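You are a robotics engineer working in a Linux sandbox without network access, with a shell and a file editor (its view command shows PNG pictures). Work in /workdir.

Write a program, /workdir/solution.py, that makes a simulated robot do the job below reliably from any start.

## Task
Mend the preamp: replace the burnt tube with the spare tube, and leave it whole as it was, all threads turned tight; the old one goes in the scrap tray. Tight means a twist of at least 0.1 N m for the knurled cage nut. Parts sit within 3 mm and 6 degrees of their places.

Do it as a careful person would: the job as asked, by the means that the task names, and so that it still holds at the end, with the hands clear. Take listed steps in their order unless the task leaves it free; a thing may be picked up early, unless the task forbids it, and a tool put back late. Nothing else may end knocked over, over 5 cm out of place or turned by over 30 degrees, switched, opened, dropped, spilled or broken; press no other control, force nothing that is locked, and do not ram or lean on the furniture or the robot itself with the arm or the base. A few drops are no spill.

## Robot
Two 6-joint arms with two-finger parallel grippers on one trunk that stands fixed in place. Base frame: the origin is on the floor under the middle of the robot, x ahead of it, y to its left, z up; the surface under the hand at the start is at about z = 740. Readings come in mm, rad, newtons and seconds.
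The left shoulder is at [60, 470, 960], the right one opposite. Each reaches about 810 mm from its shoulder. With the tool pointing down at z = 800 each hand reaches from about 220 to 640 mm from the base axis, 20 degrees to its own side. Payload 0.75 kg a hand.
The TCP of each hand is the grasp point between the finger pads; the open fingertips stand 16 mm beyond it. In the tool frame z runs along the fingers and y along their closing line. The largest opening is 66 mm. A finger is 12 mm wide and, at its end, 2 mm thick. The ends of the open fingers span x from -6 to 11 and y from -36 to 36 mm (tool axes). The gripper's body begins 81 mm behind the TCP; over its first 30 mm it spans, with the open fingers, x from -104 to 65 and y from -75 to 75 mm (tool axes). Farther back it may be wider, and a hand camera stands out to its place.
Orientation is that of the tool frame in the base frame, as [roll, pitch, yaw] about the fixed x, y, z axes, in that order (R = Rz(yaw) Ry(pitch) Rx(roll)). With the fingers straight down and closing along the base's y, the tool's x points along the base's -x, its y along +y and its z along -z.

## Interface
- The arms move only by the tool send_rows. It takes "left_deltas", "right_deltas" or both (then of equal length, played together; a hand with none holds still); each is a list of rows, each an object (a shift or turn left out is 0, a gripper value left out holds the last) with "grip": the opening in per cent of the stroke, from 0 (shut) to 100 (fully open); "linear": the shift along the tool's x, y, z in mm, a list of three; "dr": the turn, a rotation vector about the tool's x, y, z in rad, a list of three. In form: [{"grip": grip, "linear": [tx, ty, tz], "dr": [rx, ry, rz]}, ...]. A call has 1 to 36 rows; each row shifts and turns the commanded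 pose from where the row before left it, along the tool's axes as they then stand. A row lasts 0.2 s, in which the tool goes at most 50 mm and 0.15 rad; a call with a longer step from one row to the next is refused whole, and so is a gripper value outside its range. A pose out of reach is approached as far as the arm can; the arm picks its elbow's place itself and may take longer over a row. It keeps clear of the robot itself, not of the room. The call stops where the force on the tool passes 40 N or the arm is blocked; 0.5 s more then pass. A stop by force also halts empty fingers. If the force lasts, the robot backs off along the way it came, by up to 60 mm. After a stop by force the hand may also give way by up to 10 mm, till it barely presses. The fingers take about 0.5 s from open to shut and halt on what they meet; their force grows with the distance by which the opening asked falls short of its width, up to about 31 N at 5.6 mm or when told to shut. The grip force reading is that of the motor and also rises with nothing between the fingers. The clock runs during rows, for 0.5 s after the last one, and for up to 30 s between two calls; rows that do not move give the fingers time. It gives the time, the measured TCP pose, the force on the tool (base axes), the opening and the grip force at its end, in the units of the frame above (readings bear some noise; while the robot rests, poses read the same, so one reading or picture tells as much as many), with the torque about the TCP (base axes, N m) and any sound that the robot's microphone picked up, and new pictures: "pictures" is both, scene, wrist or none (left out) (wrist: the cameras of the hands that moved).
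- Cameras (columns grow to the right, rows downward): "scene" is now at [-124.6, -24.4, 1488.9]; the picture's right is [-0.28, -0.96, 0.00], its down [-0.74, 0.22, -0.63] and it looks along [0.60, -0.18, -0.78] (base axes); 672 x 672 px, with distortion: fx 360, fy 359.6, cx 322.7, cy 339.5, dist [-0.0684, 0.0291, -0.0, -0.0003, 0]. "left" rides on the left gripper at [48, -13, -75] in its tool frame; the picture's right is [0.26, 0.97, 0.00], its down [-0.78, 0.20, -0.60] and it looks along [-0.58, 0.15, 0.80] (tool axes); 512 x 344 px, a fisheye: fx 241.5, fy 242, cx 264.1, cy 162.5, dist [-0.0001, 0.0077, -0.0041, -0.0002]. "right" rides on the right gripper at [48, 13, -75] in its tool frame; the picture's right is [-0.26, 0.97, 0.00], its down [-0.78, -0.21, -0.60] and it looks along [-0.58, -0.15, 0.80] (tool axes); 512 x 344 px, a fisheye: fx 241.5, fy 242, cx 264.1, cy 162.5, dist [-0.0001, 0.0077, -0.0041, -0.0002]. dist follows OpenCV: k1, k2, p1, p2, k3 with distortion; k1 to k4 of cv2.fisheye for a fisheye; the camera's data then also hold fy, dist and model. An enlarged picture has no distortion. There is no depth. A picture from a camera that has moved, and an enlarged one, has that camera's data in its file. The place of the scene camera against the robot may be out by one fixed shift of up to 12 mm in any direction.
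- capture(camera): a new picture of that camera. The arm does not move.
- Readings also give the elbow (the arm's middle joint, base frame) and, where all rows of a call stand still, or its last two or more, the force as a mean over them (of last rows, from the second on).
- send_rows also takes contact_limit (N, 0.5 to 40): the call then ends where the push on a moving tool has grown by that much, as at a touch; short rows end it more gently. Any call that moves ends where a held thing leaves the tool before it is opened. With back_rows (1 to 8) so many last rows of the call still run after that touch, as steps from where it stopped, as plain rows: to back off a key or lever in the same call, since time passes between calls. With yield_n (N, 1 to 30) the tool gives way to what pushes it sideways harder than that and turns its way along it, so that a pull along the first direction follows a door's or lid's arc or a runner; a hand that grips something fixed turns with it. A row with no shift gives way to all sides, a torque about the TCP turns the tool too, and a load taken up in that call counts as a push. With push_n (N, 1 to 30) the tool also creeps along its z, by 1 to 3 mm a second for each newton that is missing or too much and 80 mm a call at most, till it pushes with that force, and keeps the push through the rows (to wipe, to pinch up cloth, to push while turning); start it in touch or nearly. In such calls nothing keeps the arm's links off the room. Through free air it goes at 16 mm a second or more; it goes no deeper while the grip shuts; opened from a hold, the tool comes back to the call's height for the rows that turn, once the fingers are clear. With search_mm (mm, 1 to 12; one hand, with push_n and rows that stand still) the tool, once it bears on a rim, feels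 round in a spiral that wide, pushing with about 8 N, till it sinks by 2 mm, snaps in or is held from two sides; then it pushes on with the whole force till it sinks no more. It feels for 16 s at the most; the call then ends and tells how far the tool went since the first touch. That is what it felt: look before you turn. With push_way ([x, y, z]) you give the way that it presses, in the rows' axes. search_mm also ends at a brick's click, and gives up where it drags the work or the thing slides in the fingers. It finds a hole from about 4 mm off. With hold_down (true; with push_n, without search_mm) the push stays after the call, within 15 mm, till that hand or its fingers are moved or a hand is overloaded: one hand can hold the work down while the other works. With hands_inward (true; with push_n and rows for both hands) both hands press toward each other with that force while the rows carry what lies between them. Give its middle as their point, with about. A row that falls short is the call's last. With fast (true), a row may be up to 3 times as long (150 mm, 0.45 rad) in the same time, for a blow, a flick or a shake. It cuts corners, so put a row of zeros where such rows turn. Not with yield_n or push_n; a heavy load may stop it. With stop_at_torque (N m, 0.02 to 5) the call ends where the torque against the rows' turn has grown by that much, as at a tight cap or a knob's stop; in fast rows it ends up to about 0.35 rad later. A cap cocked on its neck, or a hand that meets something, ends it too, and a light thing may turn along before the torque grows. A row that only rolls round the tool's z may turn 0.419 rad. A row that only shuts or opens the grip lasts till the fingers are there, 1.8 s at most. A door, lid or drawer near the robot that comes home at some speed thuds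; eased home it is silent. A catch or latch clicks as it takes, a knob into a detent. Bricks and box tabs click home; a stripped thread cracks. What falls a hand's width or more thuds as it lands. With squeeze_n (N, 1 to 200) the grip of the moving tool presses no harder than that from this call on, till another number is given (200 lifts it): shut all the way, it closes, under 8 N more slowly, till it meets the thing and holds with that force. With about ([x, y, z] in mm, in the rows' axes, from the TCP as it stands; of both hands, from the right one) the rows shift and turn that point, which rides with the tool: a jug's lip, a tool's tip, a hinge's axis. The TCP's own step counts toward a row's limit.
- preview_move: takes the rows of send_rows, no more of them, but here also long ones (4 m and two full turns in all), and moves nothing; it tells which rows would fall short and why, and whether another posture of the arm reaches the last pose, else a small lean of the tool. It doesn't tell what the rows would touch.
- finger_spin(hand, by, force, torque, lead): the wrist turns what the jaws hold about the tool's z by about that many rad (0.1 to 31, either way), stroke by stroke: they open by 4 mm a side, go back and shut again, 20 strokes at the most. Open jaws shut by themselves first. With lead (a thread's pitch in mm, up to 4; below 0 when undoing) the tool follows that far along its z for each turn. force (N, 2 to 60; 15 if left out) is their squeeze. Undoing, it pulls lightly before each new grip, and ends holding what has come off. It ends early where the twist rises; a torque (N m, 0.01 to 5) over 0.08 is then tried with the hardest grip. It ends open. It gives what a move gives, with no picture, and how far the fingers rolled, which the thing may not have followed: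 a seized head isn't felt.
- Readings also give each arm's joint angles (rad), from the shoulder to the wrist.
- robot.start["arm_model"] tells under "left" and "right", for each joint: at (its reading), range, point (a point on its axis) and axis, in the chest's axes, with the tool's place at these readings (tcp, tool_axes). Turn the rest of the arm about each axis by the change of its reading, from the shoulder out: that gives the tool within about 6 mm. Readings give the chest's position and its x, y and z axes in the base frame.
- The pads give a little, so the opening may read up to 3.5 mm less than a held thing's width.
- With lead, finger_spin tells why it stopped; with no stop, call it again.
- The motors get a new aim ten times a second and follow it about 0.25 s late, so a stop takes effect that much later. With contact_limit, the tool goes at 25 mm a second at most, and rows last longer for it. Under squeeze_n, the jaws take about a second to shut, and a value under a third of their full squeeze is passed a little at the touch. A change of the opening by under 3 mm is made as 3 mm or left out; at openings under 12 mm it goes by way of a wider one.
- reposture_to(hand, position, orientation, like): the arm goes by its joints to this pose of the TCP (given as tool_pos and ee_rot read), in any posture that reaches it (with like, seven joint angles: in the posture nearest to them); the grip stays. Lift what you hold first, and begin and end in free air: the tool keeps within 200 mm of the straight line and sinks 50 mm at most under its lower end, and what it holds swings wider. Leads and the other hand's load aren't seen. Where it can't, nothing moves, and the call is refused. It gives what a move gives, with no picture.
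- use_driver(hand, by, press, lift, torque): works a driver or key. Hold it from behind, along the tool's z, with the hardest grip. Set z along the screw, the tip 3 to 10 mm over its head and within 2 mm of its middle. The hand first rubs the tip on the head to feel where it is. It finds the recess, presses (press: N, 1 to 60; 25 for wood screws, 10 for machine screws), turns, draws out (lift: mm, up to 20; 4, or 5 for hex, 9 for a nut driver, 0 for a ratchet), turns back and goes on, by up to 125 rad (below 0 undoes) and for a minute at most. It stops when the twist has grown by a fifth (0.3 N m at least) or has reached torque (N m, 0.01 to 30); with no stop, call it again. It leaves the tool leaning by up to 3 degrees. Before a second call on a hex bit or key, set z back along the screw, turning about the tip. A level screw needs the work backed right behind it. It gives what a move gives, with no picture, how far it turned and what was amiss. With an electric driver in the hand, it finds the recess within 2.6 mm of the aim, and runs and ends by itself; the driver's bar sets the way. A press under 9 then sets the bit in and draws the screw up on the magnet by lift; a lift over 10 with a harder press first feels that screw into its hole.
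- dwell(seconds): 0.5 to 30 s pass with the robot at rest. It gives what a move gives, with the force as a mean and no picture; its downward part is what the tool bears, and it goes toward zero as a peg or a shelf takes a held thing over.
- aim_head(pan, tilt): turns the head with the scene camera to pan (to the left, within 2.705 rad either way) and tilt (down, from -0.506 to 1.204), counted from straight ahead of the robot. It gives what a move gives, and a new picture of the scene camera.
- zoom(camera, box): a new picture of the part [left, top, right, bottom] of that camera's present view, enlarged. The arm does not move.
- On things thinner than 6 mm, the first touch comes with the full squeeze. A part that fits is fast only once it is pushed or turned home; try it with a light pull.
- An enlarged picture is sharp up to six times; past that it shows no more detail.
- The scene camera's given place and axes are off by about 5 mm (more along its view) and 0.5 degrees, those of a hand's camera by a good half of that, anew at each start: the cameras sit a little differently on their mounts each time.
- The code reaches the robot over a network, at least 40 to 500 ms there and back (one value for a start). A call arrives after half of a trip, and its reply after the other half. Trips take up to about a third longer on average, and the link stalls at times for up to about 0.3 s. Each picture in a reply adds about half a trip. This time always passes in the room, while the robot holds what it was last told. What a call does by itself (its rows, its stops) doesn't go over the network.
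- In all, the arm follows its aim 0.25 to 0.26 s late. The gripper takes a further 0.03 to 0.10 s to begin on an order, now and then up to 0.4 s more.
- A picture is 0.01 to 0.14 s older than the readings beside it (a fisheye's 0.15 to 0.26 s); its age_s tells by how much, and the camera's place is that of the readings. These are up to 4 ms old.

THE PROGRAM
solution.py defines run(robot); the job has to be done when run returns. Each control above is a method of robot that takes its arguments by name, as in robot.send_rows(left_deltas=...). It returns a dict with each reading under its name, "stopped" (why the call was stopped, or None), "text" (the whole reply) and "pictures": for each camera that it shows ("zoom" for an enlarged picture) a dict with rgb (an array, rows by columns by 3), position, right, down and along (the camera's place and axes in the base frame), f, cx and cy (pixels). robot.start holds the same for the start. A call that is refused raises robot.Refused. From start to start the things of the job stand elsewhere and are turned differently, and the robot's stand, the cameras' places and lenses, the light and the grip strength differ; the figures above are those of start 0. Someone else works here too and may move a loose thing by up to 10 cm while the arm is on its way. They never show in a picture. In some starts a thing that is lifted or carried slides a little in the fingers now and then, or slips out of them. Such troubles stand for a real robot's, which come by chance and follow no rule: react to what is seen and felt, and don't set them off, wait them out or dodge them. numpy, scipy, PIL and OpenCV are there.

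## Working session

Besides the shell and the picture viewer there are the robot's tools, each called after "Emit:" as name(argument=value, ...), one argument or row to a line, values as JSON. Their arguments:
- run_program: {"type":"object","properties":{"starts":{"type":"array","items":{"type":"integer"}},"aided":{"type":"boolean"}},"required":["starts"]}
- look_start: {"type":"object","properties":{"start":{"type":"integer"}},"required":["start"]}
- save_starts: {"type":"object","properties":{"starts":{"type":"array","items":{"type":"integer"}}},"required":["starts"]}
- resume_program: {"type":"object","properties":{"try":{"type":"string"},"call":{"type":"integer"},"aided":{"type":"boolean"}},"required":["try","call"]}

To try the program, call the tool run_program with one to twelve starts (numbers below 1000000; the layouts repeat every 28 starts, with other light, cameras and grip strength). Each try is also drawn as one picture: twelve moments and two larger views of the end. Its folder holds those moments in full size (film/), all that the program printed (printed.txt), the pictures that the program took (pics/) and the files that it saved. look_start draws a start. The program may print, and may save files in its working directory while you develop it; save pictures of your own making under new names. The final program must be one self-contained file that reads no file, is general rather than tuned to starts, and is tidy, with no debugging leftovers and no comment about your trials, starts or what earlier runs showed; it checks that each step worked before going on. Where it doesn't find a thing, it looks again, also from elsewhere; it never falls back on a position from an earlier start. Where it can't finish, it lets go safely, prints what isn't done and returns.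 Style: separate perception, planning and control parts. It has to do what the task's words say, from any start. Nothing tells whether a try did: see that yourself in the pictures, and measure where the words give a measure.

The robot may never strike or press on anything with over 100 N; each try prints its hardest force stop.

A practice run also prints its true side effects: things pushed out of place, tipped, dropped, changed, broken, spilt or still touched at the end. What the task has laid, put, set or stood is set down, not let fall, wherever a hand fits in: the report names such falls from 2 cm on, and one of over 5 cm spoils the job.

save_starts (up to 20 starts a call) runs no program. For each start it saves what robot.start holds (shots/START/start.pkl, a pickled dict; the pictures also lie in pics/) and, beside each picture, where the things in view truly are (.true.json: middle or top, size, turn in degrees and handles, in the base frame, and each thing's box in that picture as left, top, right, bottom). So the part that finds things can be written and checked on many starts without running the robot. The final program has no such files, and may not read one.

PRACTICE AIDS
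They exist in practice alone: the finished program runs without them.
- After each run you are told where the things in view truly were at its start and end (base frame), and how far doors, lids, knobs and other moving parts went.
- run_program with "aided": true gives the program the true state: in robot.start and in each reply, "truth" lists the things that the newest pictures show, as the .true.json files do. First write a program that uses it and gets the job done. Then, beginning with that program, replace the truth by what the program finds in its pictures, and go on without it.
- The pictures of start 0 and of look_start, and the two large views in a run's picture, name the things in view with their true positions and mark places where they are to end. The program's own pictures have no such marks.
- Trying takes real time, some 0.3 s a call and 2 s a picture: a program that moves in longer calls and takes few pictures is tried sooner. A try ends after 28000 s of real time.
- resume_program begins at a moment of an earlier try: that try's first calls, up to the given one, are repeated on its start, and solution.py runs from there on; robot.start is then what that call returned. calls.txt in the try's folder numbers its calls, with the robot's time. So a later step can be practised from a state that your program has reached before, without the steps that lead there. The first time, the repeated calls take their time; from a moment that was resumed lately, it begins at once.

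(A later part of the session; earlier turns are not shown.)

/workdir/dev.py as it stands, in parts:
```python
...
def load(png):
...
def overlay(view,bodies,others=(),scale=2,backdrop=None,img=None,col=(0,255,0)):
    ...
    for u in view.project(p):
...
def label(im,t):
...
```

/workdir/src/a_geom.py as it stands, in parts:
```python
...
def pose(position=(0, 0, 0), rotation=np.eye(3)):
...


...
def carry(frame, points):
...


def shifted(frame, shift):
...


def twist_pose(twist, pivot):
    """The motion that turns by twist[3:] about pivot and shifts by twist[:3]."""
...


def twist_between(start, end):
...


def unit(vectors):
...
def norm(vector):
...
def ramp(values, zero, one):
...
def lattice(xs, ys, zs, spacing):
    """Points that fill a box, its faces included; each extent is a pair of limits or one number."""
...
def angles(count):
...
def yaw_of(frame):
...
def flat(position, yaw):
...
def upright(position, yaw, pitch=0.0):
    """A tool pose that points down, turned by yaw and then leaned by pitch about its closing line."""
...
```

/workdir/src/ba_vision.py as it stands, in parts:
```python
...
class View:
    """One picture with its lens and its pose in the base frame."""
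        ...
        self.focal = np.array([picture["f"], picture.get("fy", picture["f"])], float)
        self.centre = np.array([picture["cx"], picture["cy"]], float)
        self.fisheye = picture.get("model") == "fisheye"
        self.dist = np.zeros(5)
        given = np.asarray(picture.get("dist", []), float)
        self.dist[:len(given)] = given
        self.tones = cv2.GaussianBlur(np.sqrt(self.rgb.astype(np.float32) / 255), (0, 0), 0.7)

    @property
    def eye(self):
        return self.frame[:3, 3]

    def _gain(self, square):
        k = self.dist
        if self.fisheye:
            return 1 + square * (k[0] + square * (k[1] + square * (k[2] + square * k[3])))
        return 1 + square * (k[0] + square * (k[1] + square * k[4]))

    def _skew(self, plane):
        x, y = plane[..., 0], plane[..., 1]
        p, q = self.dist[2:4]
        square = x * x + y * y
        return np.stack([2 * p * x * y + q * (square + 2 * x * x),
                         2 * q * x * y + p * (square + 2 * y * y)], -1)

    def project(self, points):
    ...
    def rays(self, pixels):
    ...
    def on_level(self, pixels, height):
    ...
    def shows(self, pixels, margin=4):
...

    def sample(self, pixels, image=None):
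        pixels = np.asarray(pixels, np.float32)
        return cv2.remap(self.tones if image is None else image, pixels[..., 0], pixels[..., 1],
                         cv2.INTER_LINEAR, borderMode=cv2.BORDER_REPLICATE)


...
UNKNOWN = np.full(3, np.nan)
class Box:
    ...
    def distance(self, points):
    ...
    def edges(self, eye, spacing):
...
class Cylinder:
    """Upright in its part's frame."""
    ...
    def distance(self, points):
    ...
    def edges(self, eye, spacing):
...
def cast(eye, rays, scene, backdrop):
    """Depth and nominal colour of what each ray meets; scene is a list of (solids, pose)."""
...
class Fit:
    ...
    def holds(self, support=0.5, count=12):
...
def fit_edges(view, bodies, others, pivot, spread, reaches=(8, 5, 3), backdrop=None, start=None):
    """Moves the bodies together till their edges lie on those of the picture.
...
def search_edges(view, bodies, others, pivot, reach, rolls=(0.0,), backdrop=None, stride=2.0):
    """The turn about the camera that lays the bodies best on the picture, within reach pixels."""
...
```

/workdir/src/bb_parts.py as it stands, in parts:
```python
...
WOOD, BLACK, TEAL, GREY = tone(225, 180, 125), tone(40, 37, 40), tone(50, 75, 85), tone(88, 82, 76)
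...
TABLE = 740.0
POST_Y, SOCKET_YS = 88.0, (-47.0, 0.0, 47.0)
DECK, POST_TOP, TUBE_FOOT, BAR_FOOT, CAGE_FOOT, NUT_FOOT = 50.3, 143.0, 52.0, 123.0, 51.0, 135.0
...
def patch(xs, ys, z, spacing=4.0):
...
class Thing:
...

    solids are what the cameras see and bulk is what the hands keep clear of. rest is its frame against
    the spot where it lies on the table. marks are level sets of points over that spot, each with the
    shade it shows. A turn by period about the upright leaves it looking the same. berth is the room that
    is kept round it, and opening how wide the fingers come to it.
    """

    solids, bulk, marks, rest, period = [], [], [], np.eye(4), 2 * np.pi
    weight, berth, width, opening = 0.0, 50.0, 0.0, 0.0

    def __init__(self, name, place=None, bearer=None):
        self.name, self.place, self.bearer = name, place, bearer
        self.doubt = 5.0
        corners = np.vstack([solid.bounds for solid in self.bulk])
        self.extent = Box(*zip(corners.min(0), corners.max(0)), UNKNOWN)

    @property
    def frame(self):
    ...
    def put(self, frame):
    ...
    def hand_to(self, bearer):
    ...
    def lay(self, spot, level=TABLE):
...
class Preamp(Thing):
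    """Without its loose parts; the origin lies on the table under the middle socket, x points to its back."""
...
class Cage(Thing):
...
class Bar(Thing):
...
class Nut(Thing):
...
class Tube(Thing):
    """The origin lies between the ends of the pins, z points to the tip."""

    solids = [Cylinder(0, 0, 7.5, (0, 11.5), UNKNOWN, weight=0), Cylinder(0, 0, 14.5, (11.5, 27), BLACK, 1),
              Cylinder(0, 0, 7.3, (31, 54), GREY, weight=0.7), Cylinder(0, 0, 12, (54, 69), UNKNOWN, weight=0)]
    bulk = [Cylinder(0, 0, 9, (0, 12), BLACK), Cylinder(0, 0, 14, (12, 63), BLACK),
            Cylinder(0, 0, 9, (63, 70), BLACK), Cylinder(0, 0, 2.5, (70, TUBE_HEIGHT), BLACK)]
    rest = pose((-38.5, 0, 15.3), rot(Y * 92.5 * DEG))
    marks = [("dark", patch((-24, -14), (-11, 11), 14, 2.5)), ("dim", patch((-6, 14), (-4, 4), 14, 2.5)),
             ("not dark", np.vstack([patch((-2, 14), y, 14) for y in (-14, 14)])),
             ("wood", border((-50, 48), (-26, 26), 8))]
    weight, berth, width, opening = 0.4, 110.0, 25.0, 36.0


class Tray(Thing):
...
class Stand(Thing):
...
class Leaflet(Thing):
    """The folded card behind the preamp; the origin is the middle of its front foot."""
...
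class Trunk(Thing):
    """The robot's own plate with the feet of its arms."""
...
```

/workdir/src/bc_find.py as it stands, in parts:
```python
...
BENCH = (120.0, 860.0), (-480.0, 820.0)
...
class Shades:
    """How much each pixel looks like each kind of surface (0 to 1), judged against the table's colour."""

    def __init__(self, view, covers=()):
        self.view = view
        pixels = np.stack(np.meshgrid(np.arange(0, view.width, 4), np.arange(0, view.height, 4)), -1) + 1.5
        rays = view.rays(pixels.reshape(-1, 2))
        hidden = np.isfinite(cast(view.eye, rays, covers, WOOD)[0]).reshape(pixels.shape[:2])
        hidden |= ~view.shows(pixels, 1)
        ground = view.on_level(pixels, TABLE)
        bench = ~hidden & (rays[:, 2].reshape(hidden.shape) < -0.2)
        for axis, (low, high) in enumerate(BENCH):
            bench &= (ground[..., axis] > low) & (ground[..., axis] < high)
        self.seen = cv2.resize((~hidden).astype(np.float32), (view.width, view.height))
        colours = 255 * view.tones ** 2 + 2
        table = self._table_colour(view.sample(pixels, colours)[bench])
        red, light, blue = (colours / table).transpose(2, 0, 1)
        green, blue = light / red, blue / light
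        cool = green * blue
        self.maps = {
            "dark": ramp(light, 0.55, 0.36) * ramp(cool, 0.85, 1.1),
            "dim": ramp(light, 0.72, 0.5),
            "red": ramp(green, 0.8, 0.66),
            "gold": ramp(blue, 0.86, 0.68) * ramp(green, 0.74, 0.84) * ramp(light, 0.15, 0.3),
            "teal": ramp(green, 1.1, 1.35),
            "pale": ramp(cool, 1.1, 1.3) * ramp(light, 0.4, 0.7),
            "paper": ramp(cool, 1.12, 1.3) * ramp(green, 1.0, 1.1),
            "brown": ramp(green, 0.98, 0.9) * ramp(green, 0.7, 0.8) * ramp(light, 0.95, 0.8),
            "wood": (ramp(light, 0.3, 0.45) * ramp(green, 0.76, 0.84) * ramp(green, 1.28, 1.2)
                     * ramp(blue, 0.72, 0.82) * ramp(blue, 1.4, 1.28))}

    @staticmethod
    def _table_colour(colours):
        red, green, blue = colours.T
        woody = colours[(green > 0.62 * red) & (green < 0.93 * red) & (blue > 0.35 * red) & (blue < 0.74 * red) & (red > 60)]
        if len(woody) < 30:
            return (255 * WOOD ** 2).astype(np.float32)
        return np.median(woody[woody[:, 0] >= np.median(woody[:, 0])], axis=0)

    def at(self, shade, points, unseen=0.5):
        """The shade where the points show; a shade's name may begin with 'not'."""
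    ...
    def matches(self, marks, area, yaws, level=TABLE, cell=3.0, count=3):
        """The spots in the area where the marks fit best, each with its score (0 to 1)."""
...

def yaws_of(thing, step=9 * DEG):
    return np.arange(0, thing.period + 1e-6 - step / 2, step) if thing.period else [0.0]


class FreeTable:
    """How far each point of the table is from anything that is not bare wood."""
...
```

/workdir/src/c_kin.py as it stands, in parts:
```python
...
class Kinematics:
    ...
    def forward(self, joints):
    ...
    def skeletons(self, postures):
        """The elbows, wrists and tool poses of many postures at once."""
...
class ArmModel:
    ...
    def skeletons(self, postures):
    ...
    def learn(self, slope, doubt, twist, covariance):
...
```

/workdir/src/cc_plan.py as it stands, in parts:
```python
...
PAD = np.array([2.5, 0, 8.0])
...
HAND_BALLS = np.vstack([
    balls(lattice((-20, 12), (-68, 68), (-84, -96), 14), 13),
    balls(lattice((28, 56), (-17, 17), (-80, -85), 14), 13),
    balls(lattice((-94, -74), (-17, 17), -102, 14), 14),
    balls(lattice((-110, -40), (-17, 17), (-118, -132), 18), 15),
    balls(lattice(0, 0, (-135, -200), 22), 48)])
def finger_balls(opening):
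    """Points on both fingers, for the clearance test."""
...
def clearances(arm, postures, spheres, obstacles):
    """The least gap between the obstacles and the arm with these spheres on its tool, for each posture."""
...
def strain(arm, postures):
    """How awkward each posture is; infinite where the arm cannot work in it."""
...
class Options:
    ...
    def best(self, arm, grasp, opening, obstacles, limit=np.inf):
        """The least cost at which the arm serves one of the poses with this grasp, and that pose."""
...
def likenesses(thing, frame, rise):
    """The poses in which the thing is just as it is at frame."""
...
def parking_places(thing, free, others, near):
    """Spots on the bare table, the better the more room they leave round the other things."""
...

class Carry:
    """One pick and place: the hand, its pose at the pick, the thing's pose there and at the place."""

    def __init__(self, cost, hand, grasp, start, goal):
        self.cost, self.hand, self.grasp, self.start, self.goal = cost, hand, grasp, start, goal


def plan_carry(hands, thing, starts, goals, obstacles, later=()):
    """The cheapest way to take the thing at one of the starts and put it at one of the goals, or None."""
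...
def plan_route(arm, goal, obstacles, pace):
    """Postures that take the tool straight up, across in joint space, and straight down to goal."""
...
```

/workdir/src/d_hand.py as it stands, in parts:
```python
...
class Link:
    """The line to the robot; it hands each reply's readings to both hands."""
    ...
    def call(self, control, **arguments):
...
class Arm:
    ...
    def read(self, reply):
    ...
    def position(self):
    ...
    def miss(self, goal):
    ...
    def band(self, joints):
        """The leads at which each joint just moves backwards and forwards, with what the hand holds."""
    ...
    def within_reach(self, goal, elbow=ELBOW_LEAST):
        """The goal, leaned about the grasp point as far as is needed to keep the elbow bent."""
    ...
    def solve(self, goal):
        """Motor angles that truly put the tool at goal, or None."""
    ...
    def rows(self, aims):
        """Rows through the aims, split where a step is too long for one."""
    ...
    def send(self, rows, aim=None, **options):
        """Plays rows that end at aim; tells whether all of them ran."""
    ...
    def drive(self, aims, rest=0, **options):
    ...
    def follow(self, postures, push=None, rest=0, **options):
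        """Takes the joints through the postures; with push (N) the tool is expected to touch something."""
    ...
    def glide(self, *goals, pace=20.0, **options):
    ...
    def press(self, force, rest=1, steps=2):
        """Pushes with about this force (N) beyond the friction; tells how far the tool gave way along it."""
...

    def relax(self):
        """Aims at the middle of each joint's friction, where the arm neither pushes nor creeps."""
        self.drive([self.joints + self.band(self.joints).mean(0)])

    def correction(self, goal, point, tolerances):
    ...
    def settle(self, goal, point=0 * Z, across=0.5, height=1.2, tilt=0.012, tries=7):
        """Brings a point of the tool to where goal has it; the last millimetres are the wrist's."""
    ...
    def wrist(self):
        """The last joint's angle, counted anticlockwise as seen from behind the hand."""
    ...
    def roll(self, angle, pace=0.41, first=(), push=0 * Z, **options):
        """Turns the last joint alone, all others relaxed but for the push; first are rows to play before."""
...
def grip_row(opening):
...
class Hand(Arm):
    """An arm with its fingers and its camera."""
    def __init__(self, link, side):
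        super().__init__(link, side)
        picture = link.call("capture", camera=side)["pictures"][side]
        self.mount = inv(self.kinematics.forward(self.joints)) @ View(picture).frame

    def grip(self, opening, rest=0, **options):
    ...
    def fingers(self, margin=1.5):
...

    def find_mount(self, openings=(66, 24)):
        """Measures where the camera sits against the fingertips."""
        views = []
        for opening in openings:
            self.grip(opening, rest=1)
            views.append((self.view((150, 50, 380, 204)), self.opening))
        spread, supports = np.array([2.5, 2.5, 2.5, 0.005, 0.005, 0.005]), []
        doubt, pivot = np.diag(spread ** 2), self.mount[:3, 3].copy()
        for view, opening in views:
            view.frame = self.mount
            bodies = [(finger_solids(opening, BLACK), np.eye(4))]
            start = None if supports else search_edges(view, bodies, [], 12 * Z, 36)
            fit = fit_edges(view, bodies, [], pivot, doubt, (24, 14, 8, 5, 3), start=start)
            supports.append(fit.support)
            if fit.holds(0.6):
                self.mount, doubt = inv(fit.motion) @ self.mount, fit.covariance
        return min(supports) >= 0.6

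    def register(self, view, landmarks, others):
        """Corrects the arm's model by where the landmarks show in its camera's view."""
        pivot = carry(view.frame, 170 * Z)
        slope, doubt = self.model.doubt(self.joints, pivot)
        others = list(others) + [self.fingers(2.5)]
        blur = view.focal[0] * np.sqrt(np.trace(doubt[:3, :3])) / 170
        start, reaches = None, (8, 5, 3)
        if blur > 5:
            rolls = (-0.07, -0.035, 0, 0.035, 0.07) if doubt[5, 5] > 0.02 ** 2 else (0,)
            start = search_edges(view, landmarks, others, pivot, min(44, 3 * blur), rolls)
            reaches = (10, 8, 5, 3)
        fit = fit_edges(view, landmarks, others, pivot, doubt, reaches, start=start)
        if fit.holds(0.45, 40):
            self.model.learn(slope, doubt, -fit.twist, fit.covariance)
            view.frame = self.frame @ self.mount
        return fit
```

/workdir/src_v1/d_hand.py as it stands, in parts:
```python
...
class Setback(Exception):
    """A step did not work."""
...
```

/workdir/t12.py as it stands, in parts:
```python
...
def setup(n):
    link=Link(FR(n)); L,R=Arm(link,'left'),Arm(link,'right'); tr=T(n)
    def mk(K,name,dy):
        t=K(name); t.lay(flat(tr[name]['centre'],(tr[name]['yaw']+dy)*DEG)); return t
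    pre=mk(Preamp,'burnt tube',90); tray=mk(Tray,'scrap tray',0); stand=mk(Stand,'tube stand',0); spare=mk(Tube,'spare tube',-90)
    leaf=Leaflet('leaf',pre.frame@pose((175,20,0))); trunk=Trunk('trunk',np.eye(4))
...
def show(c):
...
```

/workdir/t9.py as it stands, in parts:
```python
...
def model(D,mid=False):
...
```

```bash
cd /workdir && python3 - <<'EOF'
s=open('src/bc_find.py').read()
a=s.index('    def __init__(self, view, covers=()):'); b=s.index('        red, light, blue =')
s=s[:a]+'''    def __init__(self, view, covers=()):
        self.view = view
        self.pixels = np.stack(np.meshgrid(np.arange(0, view.width, 4), np.arange(0, view.height, 4)), -1) + 1.5
        self.rays = view.rays(self.pixels.reshape(-1, 2))
        ground = view.on_level(self.pixels, TABLE)
        bench = self.cover(covers) & (self.rays[:, 2].reshape(ground.shape[:2]) < -0.2)
        for axis, (low, high) in enumerate(BENCH):
            bench &= (ground[..., axis] > low) & (ground[..., axis] < high)
        colours = 255 * view.tones ** 2 + 2
        table = self._table_colour(view.sample(self.pixels, colours)[bench])
'''+s[b:]
s=s.replace('''    @staticmethod
    def _table_colour''','''    def cover(self, bodies):
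        """Leaves out of account what these bodies hide."""
        seen = np.isinf(cast(self.view.eye, self.rays, bodies, WOOD)[0]).reshape(self.pixels.shape[:2])
        seen &= self.view.shows(self.pixels, 1)
        self.seen = cv2.resize(seen.astype(np.float32), (self.view.width, self.view.height))
        return seen

    def share_seen(self, marks, spot):
        pixels = self.view.project(carry(spot, np.vstack([points for _, points in marks])))[None]
        return float((self.view.sample(pixels, self.seen) * self.view.shows(pixels, 1)).mean())

    @staticmethod
    def _table_colour''')
s=s.replace('''def yaws_of(''','''def square(spot, half):
    return [(middle - half, middle + half) for middle in spot[:2, 3]]


def yaws_of(''')
s+='''

def mottle(view, tube):
    """How uneven a tube's dome looks: a sound one mirrors the room, a burnt one is an even milky white."""
    sight = unit(carry(tube.frame, 63 * Z) - view.eye)
    side = unit(np.cross(sight, X))
    disc = patch((-8, 8), (-8, 8), 0, 0.8)
    disc = disc[np.linalg.norm(disc, axis=1) < 8]
    points = carry(tube.frame, 66 * Z) + disc[:, :1] * side + disc[:, 1:2] * np.cross(sight, side)
    light = view.sample(view.project(points)[None]).mean(-1) ** 2
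    return float(np.subtract(*np.percentile(light, [80, 20])) / (np.median(light) + 0.02))
'''
open('src/bc_find.py','w').write(s)

s=open('src/d_hand.py').read()
a=s.index('    def register(')
s=s[:a]+'''    def register(self, view, landmarks, others, pivot, loose, least=40):
        """Corrects the arm's model by where the landmarks show in its camera's view.

        loose is how far they may have moved on the table (mm); the result is their share of the
        correction, or None where the picture does not show them.
        """
        slope, doubt = self.model.doubt(self.joints, pivot)
        own = np.diag(np.square([loose, loose, 0, 0, 0, min(loose / 50, 0.15)]))
        doubt, others = doubt + own, [*others, self.fingers(2.5)]
        blur = view.focal[0] * np.sqrt(np.trace(doubt[:3, :3])) / norm(pivot - view.eye)
        start, reaches = None, (8, 5, 3)
        if blur > 5:
            rolls = (-0.07, -0.035, 0, 0.035, 0.07) if doubt[5, 5] > 0.02 ** 2 else (0,)
            start = search_edges(view, landmarks, others, pivot, min(54, 3 * blur), rolls)
            reaches = (10, 8, 5, 3)
        fit = fit_edges(view, landmarks, others, pivot, doubt, reaches, start=start)
        if not fit.holds(0.45, least):
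            return None
        self.model.learn(slope, doubt, -fit.twist, fit.covariance)
        view.frame = self.frame @ self.mount
        return twist_pose(own @ np.linalg.solve(doubt, fit.twist), pivot)

    def outline(self):
        """Rough solids of the whole arm, for what it hides from the scene camera."""
        (elbow,), (wrist,), _ = self.model.skeletons(self.joints[None])
        bodies = [([Box((-35, 35), (-65, 65), (-80, 20), UNKNOWN), Box((-40, 70), (-85, 85), (-110, -65), UNKNOWN),
                    Box((-125, 45), (-45, 45), (-235, -88), UNKNOWN)], self.frame)]
        for start, end in ((self.kinematics.shoulder, elbow), (elbow, wrist)):
            turn = Rotation.align_vectors([unit(end - start)], [Z])[0].as_matrix()
            bodies.append(([Cylinder(0, 0, 55, (-40, norm(end - start) + 30), UNKNOWN)], pose(start, turn)))
        return bodies
'''
s=s.replace('''        self.mount = inv(self.kinematics.forward(self.joints)) @ View(picture).frame
''','''        self.lens = View(picture)
        self.mount = inv(self.kinematics.forward(self.joints)) @ self.lens.frame
''')
s=s.replace('''    def find_mount(''','''    def close_view(self, points):
        """An enlarged picture of these points, or the plain one where they fill most of it."""
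        self.lens.frame = self.frame @ self.mount
        return self.view(self.lens.box_round(points, 14, 80))

    def find_mount(''')
open('src/d_hand.py','w').write(s)

s=open('src/ba_vision.py').read()
s=s.replace('''    def sample(self''','''    def box_round(self, points, margin, least):
        """A square of the picture, for enlarging, that holds the points; None where it would be too large."""
        pixels = self.project(points)
        low, high = pixels.min(0), pixels.max(0)
        half = max((high - low).max() / 2 + margin, least / 2)
        if half > 0.4 * self.height:
            return None
        middle = np.clip((low + high) / 2, half, np.array([self.width, self.height]) - half)
        return [int(edge) for edge in (*(middle - half), *(middle + half))]

    def sample(self''')
open('src/ba_vision.py','w').write(s)
s=open('src/bb_parts.py').read()
s=s.replace('''    @property
    def spot(self):''','''    @property
    def corners(self):
        return carry(self.frame, lattice(*zip(self.extent.low, self.extent.high), 1000))

    @property
    def middle(self):
        return self.corners.mean(0)

    @property
    def spot(self):''')
open('src/bb_parts.py','w').write(s)
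EOF
cat > src/e_bench.py <<'EOF'


# ======================================================================
# Perception: what is known of the bench, and the looks that keep it true
# ======================================================================

LIKELY = 0.82


class Bench:
    def __init__(self, link, hands):
        self.link, self.hands = link, hands
        self.preamp = Preamp("preamp")
        self.tubes = [Tube("tube", pose((0, y, TUBE_FOOT)), self.preamp) for y in SOCKET_YS]
        self.bar = Bar("clamp bar", pose(Z * BAR_FOOT), self.preamp)
        self.cage = Cage("cage", pose(Z * CAGE_FOOT), self.preamp)
        self.nuts = [Nut(name, pose((0, y, NUT_FOOT)), self.preamp)
                     for name, y in (("right nut", -POST_Y), ("left nut", POST_Y))]
        self.spare, self.tray, self.stand = Tube("spare tube"), Tray("scrap tray"), Stand("tube stand")
        self.leaflet, self.trunk = Leaflet("leaflet"), Trunk("trunk", np.eye(4))
        self.movable = [self.tray, self.stand, self.cage, self.bar, *self.nuts, *self.tubes, self.spare]
        self.scene_fix, self.wide, self.free = np.eye(4), None, None

    def things(self, *without):
        """All things whose place is known."""
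        return [thing for thing in (self.preamp, self.leaflet, self.trunk, *self.movable)
                if thing.place is not None and thing not in without
                and (thing.bearer is None or thing.bearer.frame is not None)]

    def obstacles(self, *without):
        return [thing for thing in self.things(*without) if thing.bearer not in self.hands]

    def bodies(self, *without):
        return [thing.body for thing in self.things(*without)]

    def assembly(self):
        return [self.preamp, *(thing for thing in self.movable if thing.bearer is self.preamp)]

    def covers(self, *without):
        """What may hide a thing on the table from the scene camera."""
        tall = [thing for thing in self.things(*without) if thing.corners[:, 2].max() > TABLE + 45]
        return [(thing.bulk, thing.frame) for thing in tall] + [body for hand in self.hands for body in hand.outline()]

    def scene_view(self, points=None):
        box = None if points is None else self.wide.box_round(points, 10, 112)
        if box is None:
            view = self.wide = View(self.link.call("capture", camera="scene")["pictures"]["scene"])
        else:
            view = View(self.link.call("zoom", camera="scene", box=box)["pictures"]["zoom"])
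        view.frame = self.scene_fix @ view.frame
        return view

    def find_preamp(self):
        """Finds the preamp with the scene camera; its known size also tells that camera's height and tilt."""
        preamp, closed = self.preamp, self.cage.bearer is self.preamp
        arms = [body for hand in self.hands for body in hand.outline()]
        shades = Shades(self.scene_view(), arms)
        for score, spot in shades.matches(preamp.closed_marks if closed else preamp.marks, BENCH, angles(60), cell=4):
            if score < 0.7:
                break
            preamp.lay(spot)
            view, parts = self.scene_view(preamp.corners), self.assembly()
            bodies = [part.body for part in parts]
            start = search_edges(view, bodies, arms, preamp.middle, 30, (-0.03, 0, 0.03), stride=3)
            fit = fit_edges(view, bodies, arms, preamp.middle, (15, 15, 8, 0.009, 0.009, 0.06), (16, 10, 6, 4, 3), start=start)
            if fit.holds(0.45, 100):
                seen = fit.motion @ preamp.frame
                preamp.lay(seen)
                self.scene_fix = preamp.frame @ inv(seen) @ self.scene_fix
                return True
        preamp.place = None
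        return False

    def map_table(self):
        """Finds the leaflet and the bare parts of the table."""
        shades = Shades(self.scene_view(), self.covers())
        behind = square(self.preamp.frame @ pose(X * 230), 170)
        yaws = yaw_of(self.preamp.frame) + np.arange(-36, 37, 4) * DEG
        self.leaflet.lay(shades.matches(self.leaflet.marks, behind, yaws, cell=4, count=1)[0][1])
        shades.cover(self.covers())
        self.free = FreeTable(shades)

    def survey(self, wanted=()):
        """Checks with the scene camera that what lies on the table is still there, and looks for what is not."""
        shades = Shades(self.scene_view(), self.covers())
        for thing in self.movable:
            if thing.bearer is not None:
                continue
            shades.cover(self.covers(thing))
            if thing.place is not None:
                yaws = yaw_of(thing.spot) + np.array([-6, 0, 6]) * DEG
                if (shades.share_seen(thing.marks, thing.spot) < 0.85 and thing not in wanted
                        or shades.matches(thing.marks, square(thing.spot, 9), yaws, count=1)[0][0] > LIKELY):
                    continue
            self.search(thing, shades, BENCH, self.scene_view)

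    def search(self, thing, shades, area, close_view):
        """Lays the thing where the picture shows its marks and a close view bears out its edges."""
        before, others = thing.place, self.things(thing)
        for score, spot in shades.matches(thing.marks, area, yaws_of(thing), count=4):
            taken = any(type(other) is type(thing) and norm(other.middle[:2] - spot[:2, 3]) < 18 for other in others)
            if score < LIKELY - 0.1 or taken:
                continue
            thing.lay(spot)
            view = close_view(thing.corners)
            close = Shades(view, [(other.bulk, other.frame) for other in others if other.middle[2] > TABLE + 40], shades.table)
            score, spot = close.matches(thing.marks, square(spot, 14), yaws_of(thing, 6 * DEG), cell=2, count=1)[0]
            thing.lay(spot)
            fit = fit_edges(view, [thing.body], [other.body for other in others], thing.middle,
                            (4, 4, 0.01, 1e-4, 1e-4, 0.1), (14, 8, 5, 3))
            if score > LIKELY and fit.holds(0.45):
                thing.lay(fit.motion @ thing.spot)
                thing.doubt = 5.0
                return True
        thing.place = before
        return False

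    def bearings(self, hand, close=False):
        """Lets the hand find itself against the preamp; tells whether it did."""
        parts = self.assembly()
        pivot = carry(self.preamp.frame, Z * 90)
        others = self.bodies(*parts)
        motion = hand.register(hand.view(), [part.body for part in parts], others, pivot, self.preamp.doubt)
        if motion is not None:
            self.preamp.lay(motion @ self.preamp.frame)
            self.preamp.doubt = 0.2
        return motion is not None

    def locate(self, hand, thing):
        """Measures with the hand's camera where a thing on the table lies; tells whether it is there."""
        view, before = hand.close_view(thing.corners), thing.place
        if thing.doubt > 2:
            shades = Shades(view, [hand.fingers(3)])
            yaws = yaw_of(thing.spot) + np.arange(-16, 17, 4) * DEG if thing.period else [yaw_of(thing.spot)]
            thing.lay(shades.matches(thing.marks, square(thing.spot, 24), yaws, cell=2, count=1)[0][1])
        motion = hand.register(view, [thing.body], self.bodies(thing), thing.middle, min(thing.doubt, 3), 16)
        if motion is None:
            thing.place = before
            return False
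        thing.lay(motion @ thing.spot)
        thing.doubt = 1.0
        return True

    def measure_hold(self, hand, slide=2.0):
        """Measures how the held thing sits in the fingers; tells whether the picture showed it."""
        thing, axes = hand.held, np.kron(np.eye(2), hand.frame[:3, :3])
        spread = np.array([slide, 0.4, slide, 0.02, 0.03 * slide, 0.015])
        view = hand.view() if isinstance(thing, (Bar, Cage)) else hand.close_view(thing.corners)
        others, pivot = [*self.bodies(thing), hand.fingers(1.5)], carry(hand.frame, PAD)
        reaches = (10, 6, 4, 3) if view.fisheye else (24, 14, 8, 5, 3)
        fit = fit_edges(view, [thing.body], others, pivot, axes @ np.diag(spread ** 2) @ axes.T, reaches)
        if fit.holds(0.45, 16):
            thing.put(fit.motion @ thing.frame)
        return fit.holds(0.45, 16)

    def burnt_tube(self):
        """The tube whose dome has gone milky, or None where the picture leaves a doubt."""
        view = self.scene_view(np.vstack([tube.corners for tube in self.tubes]))
        mottles = [mottle(view, tube) for tube in self.tubes]
        least, second = np.sort(mottles)[:2]
        return self.tubes[int(np.argmin(mottles))] if least < 0.6 * second else None
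EOF
python3 - <<'EOF'
s=open('/workdir/src/bc_find.py').read()
s=s.replace("def __init__(self, view, covers=()):","def __init__(self, view, covers=(), table=None):")
s=s.replace('''        table = self._table_colour(view.sample(self.pixels, colours)[bench])
        red, light, blue = (colours / table)''','''        self.table = self._table_colour(view.sample(self.pixels, colours)[bench]) if table is None else table
        red, light, blue = (colours / self.table)''')
open('/workdir/src/bc_find.py','w').write(s)
s=open('/workdir/src/e_bench.py').read()
s=s.replace('''                if thing.place is not None and thing not in without
                and (thing.bearer is None or thing.bearer.frame is not None)]''','''                if thing.place is not None and thing not in without]''').replace("def bearings(self, hand, close=False)","def bearings(self, hand)")
open('/workdir/src/e_bench.py','w').write(s)
EOF
cat > src/f_job.py <<'EOF'


# ======================================================================
# Control: the moves that the job is made of
# ======================================================================

WRIST_END = 2.8


class Worker:
    def __init__(self, robot):
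        self.link = Link(robot)
        self.hands = [Hand(self.link, side) for side in ("left", "right")]
        self.bench = Bench(self.link, self.hands)
        self.bench.preamp.doubt = 0.2

    @staticmethod
    def home_of(hand):
        return upright((250, 550 * hand.sign, 1080), 0)

    def at_home(self, hand):
        return norm(hand.miss(self.home_of(hand))[:3]) < 40

    def travel(self, hand, goal):
        """Takes the hand to goal round all known things, the other hand having gone out of its way."""
        for other in self.hands:
            if other is not hand and not self.at_home(other):
                self.go(other, self.home_of(other))
        self.go(hand, goal)

    def go(self, hand, goal):
        obstacles = [] if self.bench.preamp.place is None else self.bench.obstacles()
        pace = 26.0 if hand.held else 40.0
        for _ in range(3):
            if hand.follow(plan_route(hand, goal, obstacles, pace)):
                return
            if self.link.reply["stopped"]:
                break
        raise Setback(f"the {hand.side} arm was stopped on its way: {self.link.reply['stopped']}")

    def withdraw(self):
        for hand in self.hands:
            if not self.at_home(hand):
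                self.go(hand, self.home_of(hand))

    def orient(self):
        """Maps the bench, and measures each hand's camera against its fingers and each arm against the preamp."""
        bench = self.bench
        self.withdraw()
        self.link.call("aim_head", pan=0.25, tilt=0.95)
        if not bench.find_preamp():
            raise Setback("the preamp was not found")
        bench.map_table()
        bench.survey()
        for hand in self.hands:
            for pose_ in mount_poses(hand, bench.free, bench.obstacles())[:3]:
                self.travel(hand, pose_)
                if hand.find_mount():
                    break
            else:
                raise Setback(f"the {hand.side} camera does not see its fingers")
            for height, yaw in ((270, 0), (240, -60)):
                self.travel(hand, upright(carry(bench.preamp.frame, (-40, 60 * hand.sign, height)), yaw * DEG * hand.sign))
                if not bench.bearings(hand):
                    raise Setback(f"the {hand.side} camera does not see the preamp")

    def sight(self, hand, thing):
        """Looks at a thing from where the hand is, before it comes nearer."""
        if thing.bearer is self.bench.preamp:
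            found = self.bench.bearings(hand)
        else:
            found = self.bench.locate(hand, thing)
        if not found:
            raise Setback(f"the {thing.name} is not where it was")

    def reach(self, hand, thing, grasp):
        """Brings the open fingers round a thing, looking as they come."""
        hand.grip(thing.opening)
        self.travel(hand, shifted(thing.frame @ grasp, Z * 55))
        self.sight(hand, thing)
        hand.glide(shifted(thing.frame @ grasp, Z * 27), pace=10)
        self.sight(hand, thing)
        hand.glide(thing.frame @ grasp, pace=5)
        hand.settle(thing.frame @ grasp, across=0.9, height=1.2, tilt=0.02, tries=3)

    def clasp(self, hand, thing):
        hand.relax(grip_row(0), squeeze_n=thing.squeeze)
        if abs(hand.opening - thing.width) > 3.2:
            raise Setback(f"the fingers did not close on the {thing.name}")

    def take(self, plan, thing, rise):
        hand, seated = plan.hand, thing.bearer is not None
        self.reach(hand, thing, inv(thing.frame) @ plan.start @ plan.grasp)
        start = thing.frame @ inv(plan.known) @ plan.start
        self.clasp(hand, thing)
        offset = (inv(hand.frame) @ start @ plan.grasp)[:3, 3] * [1, 0, 1]
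        thing.bearer, thing.place, hand.held = hand, pose(offset) @ inv(plan.grasp), thing
        if seated and isinstance(thing, Tube):
            self.unplug(hand)
        hand.glide(shifted(start @ plan.grasp, Z * 12), shifted(start @ plan.grasp, Z * rise), pace=8)
        self.check_hold(hand)

    def unplug(self, hand):
        start = hand.position[2]
        for force in (4, 7, 10, 14, 18):
            hand.press(force * Z)
            if hand.position[2] > start + 9:
                return
        raise Setback("the tube does not come out of its socket")

    def check_hold(self, hand):
        if abs(hand.opening - hand.held.width) > 3.5:
            raise Setback(f"the {hand.held.name} has left the fingers")
        self.bench.measure_hold(hand)

    def hold_at(self, hand, frame):
        """The tool's pose that puts the held thing at frame."""
        return frame @ inv(hand.held.place)

    def release(self, hand, bearer=None):
        thing, hand.held = hand.held, None
        thing.hand_to(bearer)
        hand.relax(grip_row(thing.opening), {})
        hand.glide(shifted(hand.frame, Z * 40), pace=12)

    def set_down(self, hand, places, *later):
        """Sets the held thing down at the best of the places, and lets go once it bears there."""
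        thing = hand.held
        _, goal = places.best(hand, inv(thing.place), thing.opening, self.bench.obstacles())
        if goal is None:
            raise Setback(f"there is no place for the {thing.name}")
        self.travel(hand, shifted(self.hold_at(hand, goal), Z * 35))
        self.check_hold(hand)
        tool = self.hold_at(hand, goal)
        hand.glide(shifted(tool, Z * 9), pace=8)
        hand.glide(shifted(tool, -2 * Z), pace=3, push=-Z * (thing.weight + 0.7), rest=1)
        if hand.miss(tool)[2] < -7:
            hand.glide(shifted(tool, Z * 45), pace=10)
            raise Setback(f"something is in the way of the {thing.name}")
        self.release(hand)
        thing.lay(thing.spot)
        thing.doubt = 3.0

    def parking(self, thing):
        bench = self.bench
        return parking_places(thing, bench.free, bench.obstacles(thing, bench.trunk), bench.preamp.middle)

    def plan(self, thing, rise, goals):
        plan = plan_carry(self.hands, thing, likenesses(thing, thing.frame, rise), goals, self.bench.obstacles(thing))
        if plan:
            plan.known = thing.frame
        return plan

    def park(self, thing, rise):
        self.bench.survey()
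        places = self.parking(thing)
        plan = self.plan(thing, rise, places)
        if plan is None:
            raise Setback(f"no hand can lift the {thing.name}")
        self.take(plan, thing, rise)
        self.set_down(plan.hand, places)

    def over_post(self, hand, post, height, wrist):
        """The tool over a post, as upright as the arm's reach allows, with the last joint at wrist."""
        tool = hand.within_reach(upright(carry(self.bench.preamp.frame, (0, post, height)), 0))
        return tool @ flat(0 * Z, hand.sign * hand.model.postures(tool[None])[0, 5] - wrist)

    def hand_for(self, post):
        spot = carry(self.bench.preamp.frame, (0, post, 0))
        return min(self.hands, key=lambda hand: norm(spot - hand.kinematics.shoulder))

    def unscrew(self, nut):
        post = nut.place[1, 3]
        hand = self.hand_for(post)
        self.reach(hand, nut, inv(nut.frame) @ self.over_post(hand, post, nut.place[2, 3] + 17, -WRIST_END))
        for _ in range(12):
            self.clasp(hand, nut)
            hand.roll(WRIST_END - hand.wrist)
            nut.place[2, 3] = min(nut.place[2, 3] + 0.9, POST_TOP - 2)
            if hand.press(5 * Z) > 6:
                break
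            hand.roll(-WRIST_END - hand.wrist, first=[grip_row(nut.opening)])
            hand.settle(self.over_post(hand, post, nut.place[2, 3] + 17, -WRIST_END), across=1.0, height=1.5, tilt=0.03, tries=4)
        else:
            raise Setback(f"the {nut.name} does not come off")
        nut.bearer, nut.place, hand.held = hand, inv(upright(Z * 17, 0)), nut
        hand.glide(shifted(hand.frame, Z * 25), pace=10)
        self.check_hold(hand)
        self.set_down(hand, self.parking(nut))
EOF
python3 - <<'EOF'
s=open('/workdir/src/d_hand.py').read()
s=s.replace('''    def relax(self):
        """Aims at the middle of each joint's friction, where the arm neither pushes nor creeps."""
        self.drive([self.joints + self.band(self.joints).mean(0)])
''','''    def relax(self, *then, **options):
        """Aims at the middle of each joint's friction, where the arm neither pushes nor creeps, then plays rows."""
        aim = self.joints + self.band(self.joints).mean(0)
        return self.send(self.rows([aim]) + list(then), aim, **options)
''')
open('/workdir/src/d_hand.py','w').write(s)
s=open('/workdir/src/bb_parts.py').read()
s=s.replace("weight, berth, width, opening = 0.0, 50.0, 0.0, 0.0","weight, berth, width, opening, squeeze = 0.0, 50.0, 0.0, 0.0, 30")
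s=s.replace("weight, berth, width, opening = 0.4, 110.0, 25.0, 36.0","weight, berth, width, opening, squeeze = 0.4, 110.0, 25.0, 36.0, 20")
open('/workdir/src/bb_parts.py','w').write(s)
s=open('/workdir/src/cc_plan.py').read()
s=s.replace('''class Carry:''','''def mount_poses(hand, free, obstacles):
    """Tool poses at which the hand's camera sees its fingertips against bare table, the best first."""
    poses = np.array([upright(point, yaw, 25 * DEG) for point in lattice((260, 520), (-360, 560), TABLE + 130, 40)
                      for yaw in angles(8)])
    postures = hand.model.postures(poses)
    eyes = np.array([carry(frame, hand.mount[:3, 3]) for frame in poses])
    sights = poses[:, :3, 3] + 10 * poses[:, :3, 2] - eyes
    room = free.distance(eyes + sights * (TABLE - eyes[:, 2:]) / sights[:, 2:])
    costs = strain(hand, postures) + 6 * ramp(room, 130, 30) + np.abs(postures - hand.joints).sum(1) / 6
    order = np.argsort(costs)[:60]
    gaps = clearances(hand, postures[order], np.vstack([HAND_BALLS, finger_balls(66)]), obstacles)
    return poses[order[(gaps > 55) & np.isfinite(costs[order])]]


class Carry:''')
open('/workdir/src/cc_plan.py','w').write(s)
EOF
cat > devrun.py <<'EOF'
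import dev
from dev import *
import time, traceback
class Logged:
    def __init__(s,r):
        s._r=r; s.start=r.start; s.Refused=r.Refused; s.n=0; s.truth={}; s.t=r.start.get('time',0); s.note(r.start)
    def note(s,r):
        seen={}
        for t in r.get('truth',[]):
            if 'centre' in t: seen.setdefault(t['name'],[]).append(t)
        s.truth.update(seen); s.fresh=set(seen) if 'truth' in r else getattr(s,'fresh',set())
    def __getattr__(s,name):
        def f(**kw):
            t0=time.time(); r=getattr(s._r,name)(**kw); s.n+=1
            open('timing.txt','a').write(f"{s.n} {name} {time.time()-t0:.2f} {r.get('time',0)} {t0:.2f}\n")
            s.note(r)
            if 'time' in r: s.t=r['time']
            extra=[l for l in r['text'].split('\n') if not l.startswith(('left_','right_','chest','head','time','left joints','right joints')) and 'times;' not in l and 'stops so far' not in l and l!='taken' and l!=r['stopped']]
            if extra or r['stopped']: print(f'   #{s.n} {name}:',r['stopped'],extra)
            return r
        return f
ROBOT=[None]
def fmt(tw): return f"{tw[:3].round(1)} {np.degrees(tw[3:]).round(1)}"
NAMES={'cage':'tube cage','preamp':'tube preamp','right nut':'knurled cage nut','left nut':'knurled cage nut','tube':'burnt tube','leaflet':'preamp leaflet'}
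OFF=[np.zeros(3)]
def versus(thing):
    """estimate minus truth (less the world offset)"""
    r=ROBOT[0]; name=NAMES.get(thing.name,thing.name); ts=r.truth.get(name)
    if not ts or thing.place is None or name not in r.fresh: return ''
    m=thing.middle-OFF[0]; t=min(ts,key=lambda t:norm(m-t['centre']))
    tilt=np.degrees(np.arccos(np.clip(thing.frame[2,2],-1,1)))
    yaw=np.degrees(yaw_of(thing.spot if isinstance(thing,Tube) and tilt>60 else thing.frame))
    return f"[{thing.name}: est-true {(m-t['centre']).round(1)} tilt {tilt:.1f}/{t['tilt']} yaw {yaw:.1f}/{t['yaw']} true {t['centre']}]"
def instrument():
    fe=dev.fit_edges
    def fit(view,bodies,others,pivot,spread,*a,**k):
        f=fe(view,bodies,others,pivot,spread,*a,**k); n=ROBOT[0].n; who=sys._getframe(1).f_code.co_name
        print(f'   fit#{n} {who} n={f.count} s={f.support:.2f} {fmt(f.twist)}')
        try:
            im=overlay(view,[(s,f.motion@fr) for s,fr in bodies],others,scale=1.5 if view.fisheye else 1)
            cv2.imwrite(f'fit{n:03}.jpg',label(im,f'{n} {who} {f.support:.2f}')[:,:,::-1])
            v=copy.copy(view); v.tones=None; pickle.dump((v,bodies,others,pivot,spread),open(f'fit{n:03}.pkl','wb'))
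        except Exception as e: print('overlay',e)
        return f
    dev.fit_edges=fit
    def wrapm(cls,name,show):
        if not hasattr(cls,name): return
        g=getattr(cls,name)
        def h(*a,**k):
            r=g(*a,**k); t=show(r,*a,**k)
            if t is not None: print(f'  #{ROBOT[0].n} t{ROBOT[0].t:.0f} {name} {t}')
            return r
        setattr(cls,name,h)
    def pre(r,b):
        t=ROBOT[0].truth.get('burnt tube')
        if r and t and not OFF[0].any(): OFF[0]=np.r_[b.preamp.frame[:2,3]-t[0]['centre'][:2],0]
        return f"{r} {b.preamp.frame[:3,3] if r else ''} yaw {np.degrees(yaw_of(b.preamp.frame)) if r else 0:.2f} offset {OFF[0]} fix {fmt(twist_between(b.wide.frame,b.scene_fix@b.wide.frame))}"
    wrapm(Bench,'find_preamp',pre)
    wrapm(Bench,'map_table',lambda r,b: versus(b.leaflet))
    wrapm(Bench,'search',lambda r,b,t,*a,**k: f'{t.name} {r} {versus(t)}')
    wrapm(Bench,'locate',lambda r,b,h,t,*a,**k: f'{r} {versus(t)}')
    wrapm(Bench,'measure_hold',lambda r,b,h,*a,**k: f'{r} open {h.opening} {versus(h.held)}')
    wrapm(Arm,'settle',lambda r,*a,**k: fmt(r))
    wrapm(Arm,'press',lambda r,h,f,*a,**k: f'{f} -> {r:.1f} open {h.opening} F {h.force}')
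    wrapm(Arm,'roll',lambda r,h,a,*b,**k: f'{a:.2f} -> {h.wrist:.2f} open {h.opening} T {h.torque@h.frame[:3,2]:.2f} pos {h.position}')
    wrapm(Arm,'glide',lambda r,h,*g,**k: f'{r} miss {fmt(h.miss(h.within_reach(g[-1])))} F {h.force}')
    wrapm(Worker,'go',lambda r,w,h,g,*a,**k: f'{h.side} {g[:3,3].round()} miss {fmt(h.miss(h.within_reach(g)))} q {h.joints}')
    def sp(c):
        if c is None: return 'NONE'
        def d(f):
            t=f@c.grasp; q=c.hand.model.postures(t[None])[0]
            return f"{t[:3,3].round()} lean {np.degrees(np.arccos(-t[2,2])):.0f} az {np.degrees(np.arctan2(-t[1,2],-t[0,2])):.0f} cam{'up' if t[2,0]>0 else 'dn'} e{q[2]:.1f} r{q[3]:.1f}"
        return f"{c.hand.side[0]} {c.cost:.1f}: {d(c.start)} -> {d(c.goal)}"
    wrapm(Worker,'plan',lambda r,*a,**k: sp(r))
def checkpoint(w,tag):
    link=w.link; r=link.robot; rep=link.reply; link.robot=None; link.reply=None
    pickle.dump((r.n,w,OFF[0]),open(f'ck_{tag}.pkl','wb')); link.robot=r; link.reply=rep
    print('CHECKPOINT',tag,'call',r.n,'t',r.t)
def begin(robot,path=None):
    robot=ROBOT[0]=Logged(robot); instrument()
    if path is None: return robot,getattr(dev,'Job',Worker)(robot)
    robot.n,w,OFF[0]=pickle.load(open('/workdir/runs/'+path,'rb')); w.link.robot=robot; w.link.reply=robot.start
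    w.__class__=getattr(dev,'Job',Worker)
    return robot,w
def tshow(*names):
    for n in names:
        for t in ROBOT[0].truth.get(n,[]): print('   truth',n,t['centre'],t['yaw'],t['tilt'],t['foot_top_z'],'' if n in ROBOT[0].fresh else 'OLD')
EOF
cat > solution.py <<'EOF'
import sys; sys.path.insert(0,'/workdir')
from devrun import *
def run(robot):
    robot,w=begin(robot); b=w.bench
    w.orient(); checkpoint(w,'orient')
    for nut in b.nuts: w.unscrew(nut)
    checkpoint(w,'nuts')
    w.park(b.cage,105); checkpoint(w,'cage')
    w.park(b.bar,45); checkpoint(w,'bar')
    v=b.scene_view(np.vstack([t.corners for t in b.tubes])); print([mottle(v,t) for t in b.tubes])
    checkpoint(w,'open')
EOF
python3 -c "import devrun; print('ok')"
```

```text
ok
```

Emit:
run_program(
  starts=[2],
  aided=true,
)

```text
start 2: the program crashed; ended at 88 s after 58 calls; force stops 0; side effects: none; picture: runs/021_start2/film.png
truly, at the start (base frame, mm): clamp bar middle [457.0, 60.0, 868.0], turned -90.0 degrees; tube cage middle [457.0, 60.0, 841.0], turned -90.0 degrees; left tube middle [457.0, 107.0, 830.0], turned -90.0 degrees; spare tube middle [441.0, 367.0, 754.0], turned 161.0 degrees; right tube middle [457.0, 13.0, 830.0], turned -90.0 degrees; knurled cage nut middle [457.0, 148.0, 881.0], turned -90.0 degrees; knurled cage nut middle [457.0, -28.0, 881.0], turned -90.0 degrees; burnt tube middle [457.0, 60.0, 830.0], turned -90.0 degrees; scrap tray top [490.0, -153.0, 744.0], turned -123.0 degrees; tube stand middle [424.0, 235.0, 749.0], turned -60.0 degrees; scrap tray middle [490.0, -153.0, 753.0], turned -123.0 degrees; tube preamp middle [495.0, 60.0, 811.0], turned -90.0 degrees
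truly, at the end (base frame, mm): clamp bar middle [457.0, 60.0, 868.0], turned -90.0 degrees; tube cage middle [457.0, 60.0, 841.0], turned -90.0 degrees; left tube middle [457.0, 107.0, 830.0], turned -90.0 degrees; spare tube middle [441.0, 367.0, 754.0], turned 161.0 degrees; right tube middle [457.0, 13.0, 830.0], turned -90.0 degrees; knurled cage nut middle [457.0, 148.0, 881.0], turned -90.0 degrees; knurled cage nut middle [458.0, -28.0, 883.0], turned 175.0 degrees; burnt tube middle [457.0, 60.0, 830.0], turned -90.0 degrees; scrap tray top [490.0, -153.0, 744.0], turned -123.0 degrees; tube preamp middle [495.0, 60.0, 811.0], turned -90.0 degrees; scrap tray middle [490.0, -153.0, 753.0], turned -123.0 degrees; preamp leaflet middle [736.0, 49.0, 873.0], turned -103.0 degrees; tube stand middle [424.0, 235.0, 749.0], turned -60.0 degrees; purple t-shirt middle [492.0, 734.0, 766.0], its own corners (two of the hem, then the upper outer ends) [[510.0, 726.0, 741.0], [476.0, 785.0, 741.0], [454.0, 821.0, 745.0], [558.0, 661.0, 741.0]], the middle of its top edge [492.0, 849.0, 741.0], 24% lying open
   1.55 -0.44  1.25 -1.09]
   fit#27 find_mount n=120 s=0.78 [-2.7 -2.8  5.4] [ 0.1  0.  -0.1]
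   fit#27 find_mount n=120 s=0.94 [ 0.1 -0.   0. ] [ 0.  -0.1 -0. ]
  #28 t40 go right [ 415.    9. 1010.] miss [0.1 2.2 7.5] [ 0.8 -0.5 -0. ] q [0.93 0.67 0.74 0.   1.39 0.93]
   fit#29 register n=732 s=0.70 [-12.  -12.9 -14.6] [0.4 4.5 0.5]
  #30 t43 go right [415.   9. 980.] miss [-0.6 -1.9 -0.6] [-0.4 -0.1  0.2] q [ 0.89  0.75  0.7   0.07  1.48 -0.15]
   fit#31 register n=508 s=0.67 [ 0.3 -0.6 -0.4] [-0.2  0.1  1.1]
CHECKPOINT orient call 31 t 42.8
  #33 t49 go right [455. -19. 947.] miss [-1.3  1.5  4.4] [ 0.5 -0.2 -0.2] q [0.81 0.81 0.7  0.07 1.46 2.79]
   fit#34 register n=384 s=0.74 [ 0.5  0.4 -1.1] [-0.2  0.3 -0.7]
  #35 t51 glide True miss [-1.5 -0.4 -2.9] [-0.6  0.1  0.4] F [-0.9 -2.9  3.7]
   fit#36 register n=369 s=0.76 [-0.9  0.5  0.5] [ 0.3 -0.1  0.4]
  #37 t53 glide True miss [0.  1.1 0.6] [ 0.4  0.2 -0.1] F [2.1 1.5 5.1]
  #40 t56 settle [ 0.6 -0.1  1.4] [-0.2  0.1  0.1]
  #42 t61 roll 5.61 -> 2.79 open 18.5 T -0.03 pos [454.27 -20.3  891.89]
  #43 t62 press [0. 0. 5.] -> 4.6 open 18.5 F [-14.9 -15.  -19.9]
  #44 t66 roll -5.59 -> -2.79 open 29.4 T -0.02 pos [454.19 -20.67 900.6 ]
  #46 t68 settle [-0.5 -0.1  0.5] [ 0.5 -0.5 -0.4]
  #48 t73 roll 5.59 -> 2.79 open 18.5 T -0.03 pos [454.83 -20.14 894.78]
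  #49 t74 press [0. 0. 5.] -> 3.4 open 18.2 F [  5.1   5.  -13.9]
  #50 t78 roll -5.59 -> -2.79 open 29.4 T 0.00 pos [456.03 -19.8  900.78]
  #54 t82 settle [-0.9 -1.4 -1.8] [ 0.3 -0.6 -0. ]
   #56 send_rows: stopped in row 6 (right hand): the held thing left the tool; the commanded pose is now the measured one []
  #56 t85 roll 5.60 -> -1.14 open 0.0 T -0.05 pos [447.7   -7.75 896.6 ]
  #57 t86 press [0. 0. 5.] -> 21.2 open 0.0 F [ 2.4  2.4 -5.5]
  #58 t88 glide True miss [0.9 0.6 0.2] [ 0.4 -0.6  0.4] F [20.8 22.7  3.6]
Traceback (most recent call last):
  File "solution.py", line 6, in run
    for nut in b.nuts: w.unscrew(nut)
                       ~~~~~~~~~^^^^^
  File "/workdir/src/f_job.py", line 188, in unscrew
    self.check_hold(hand)
    ~~~~~~~~~~~~~~~^^^^^^
  File "/workdir/src/f_job.py", line 113, in check_hold
    raise Setback(f"the {hand.held.name} has left the fingers")
dev.Setback: the right nut has left the fingers
```

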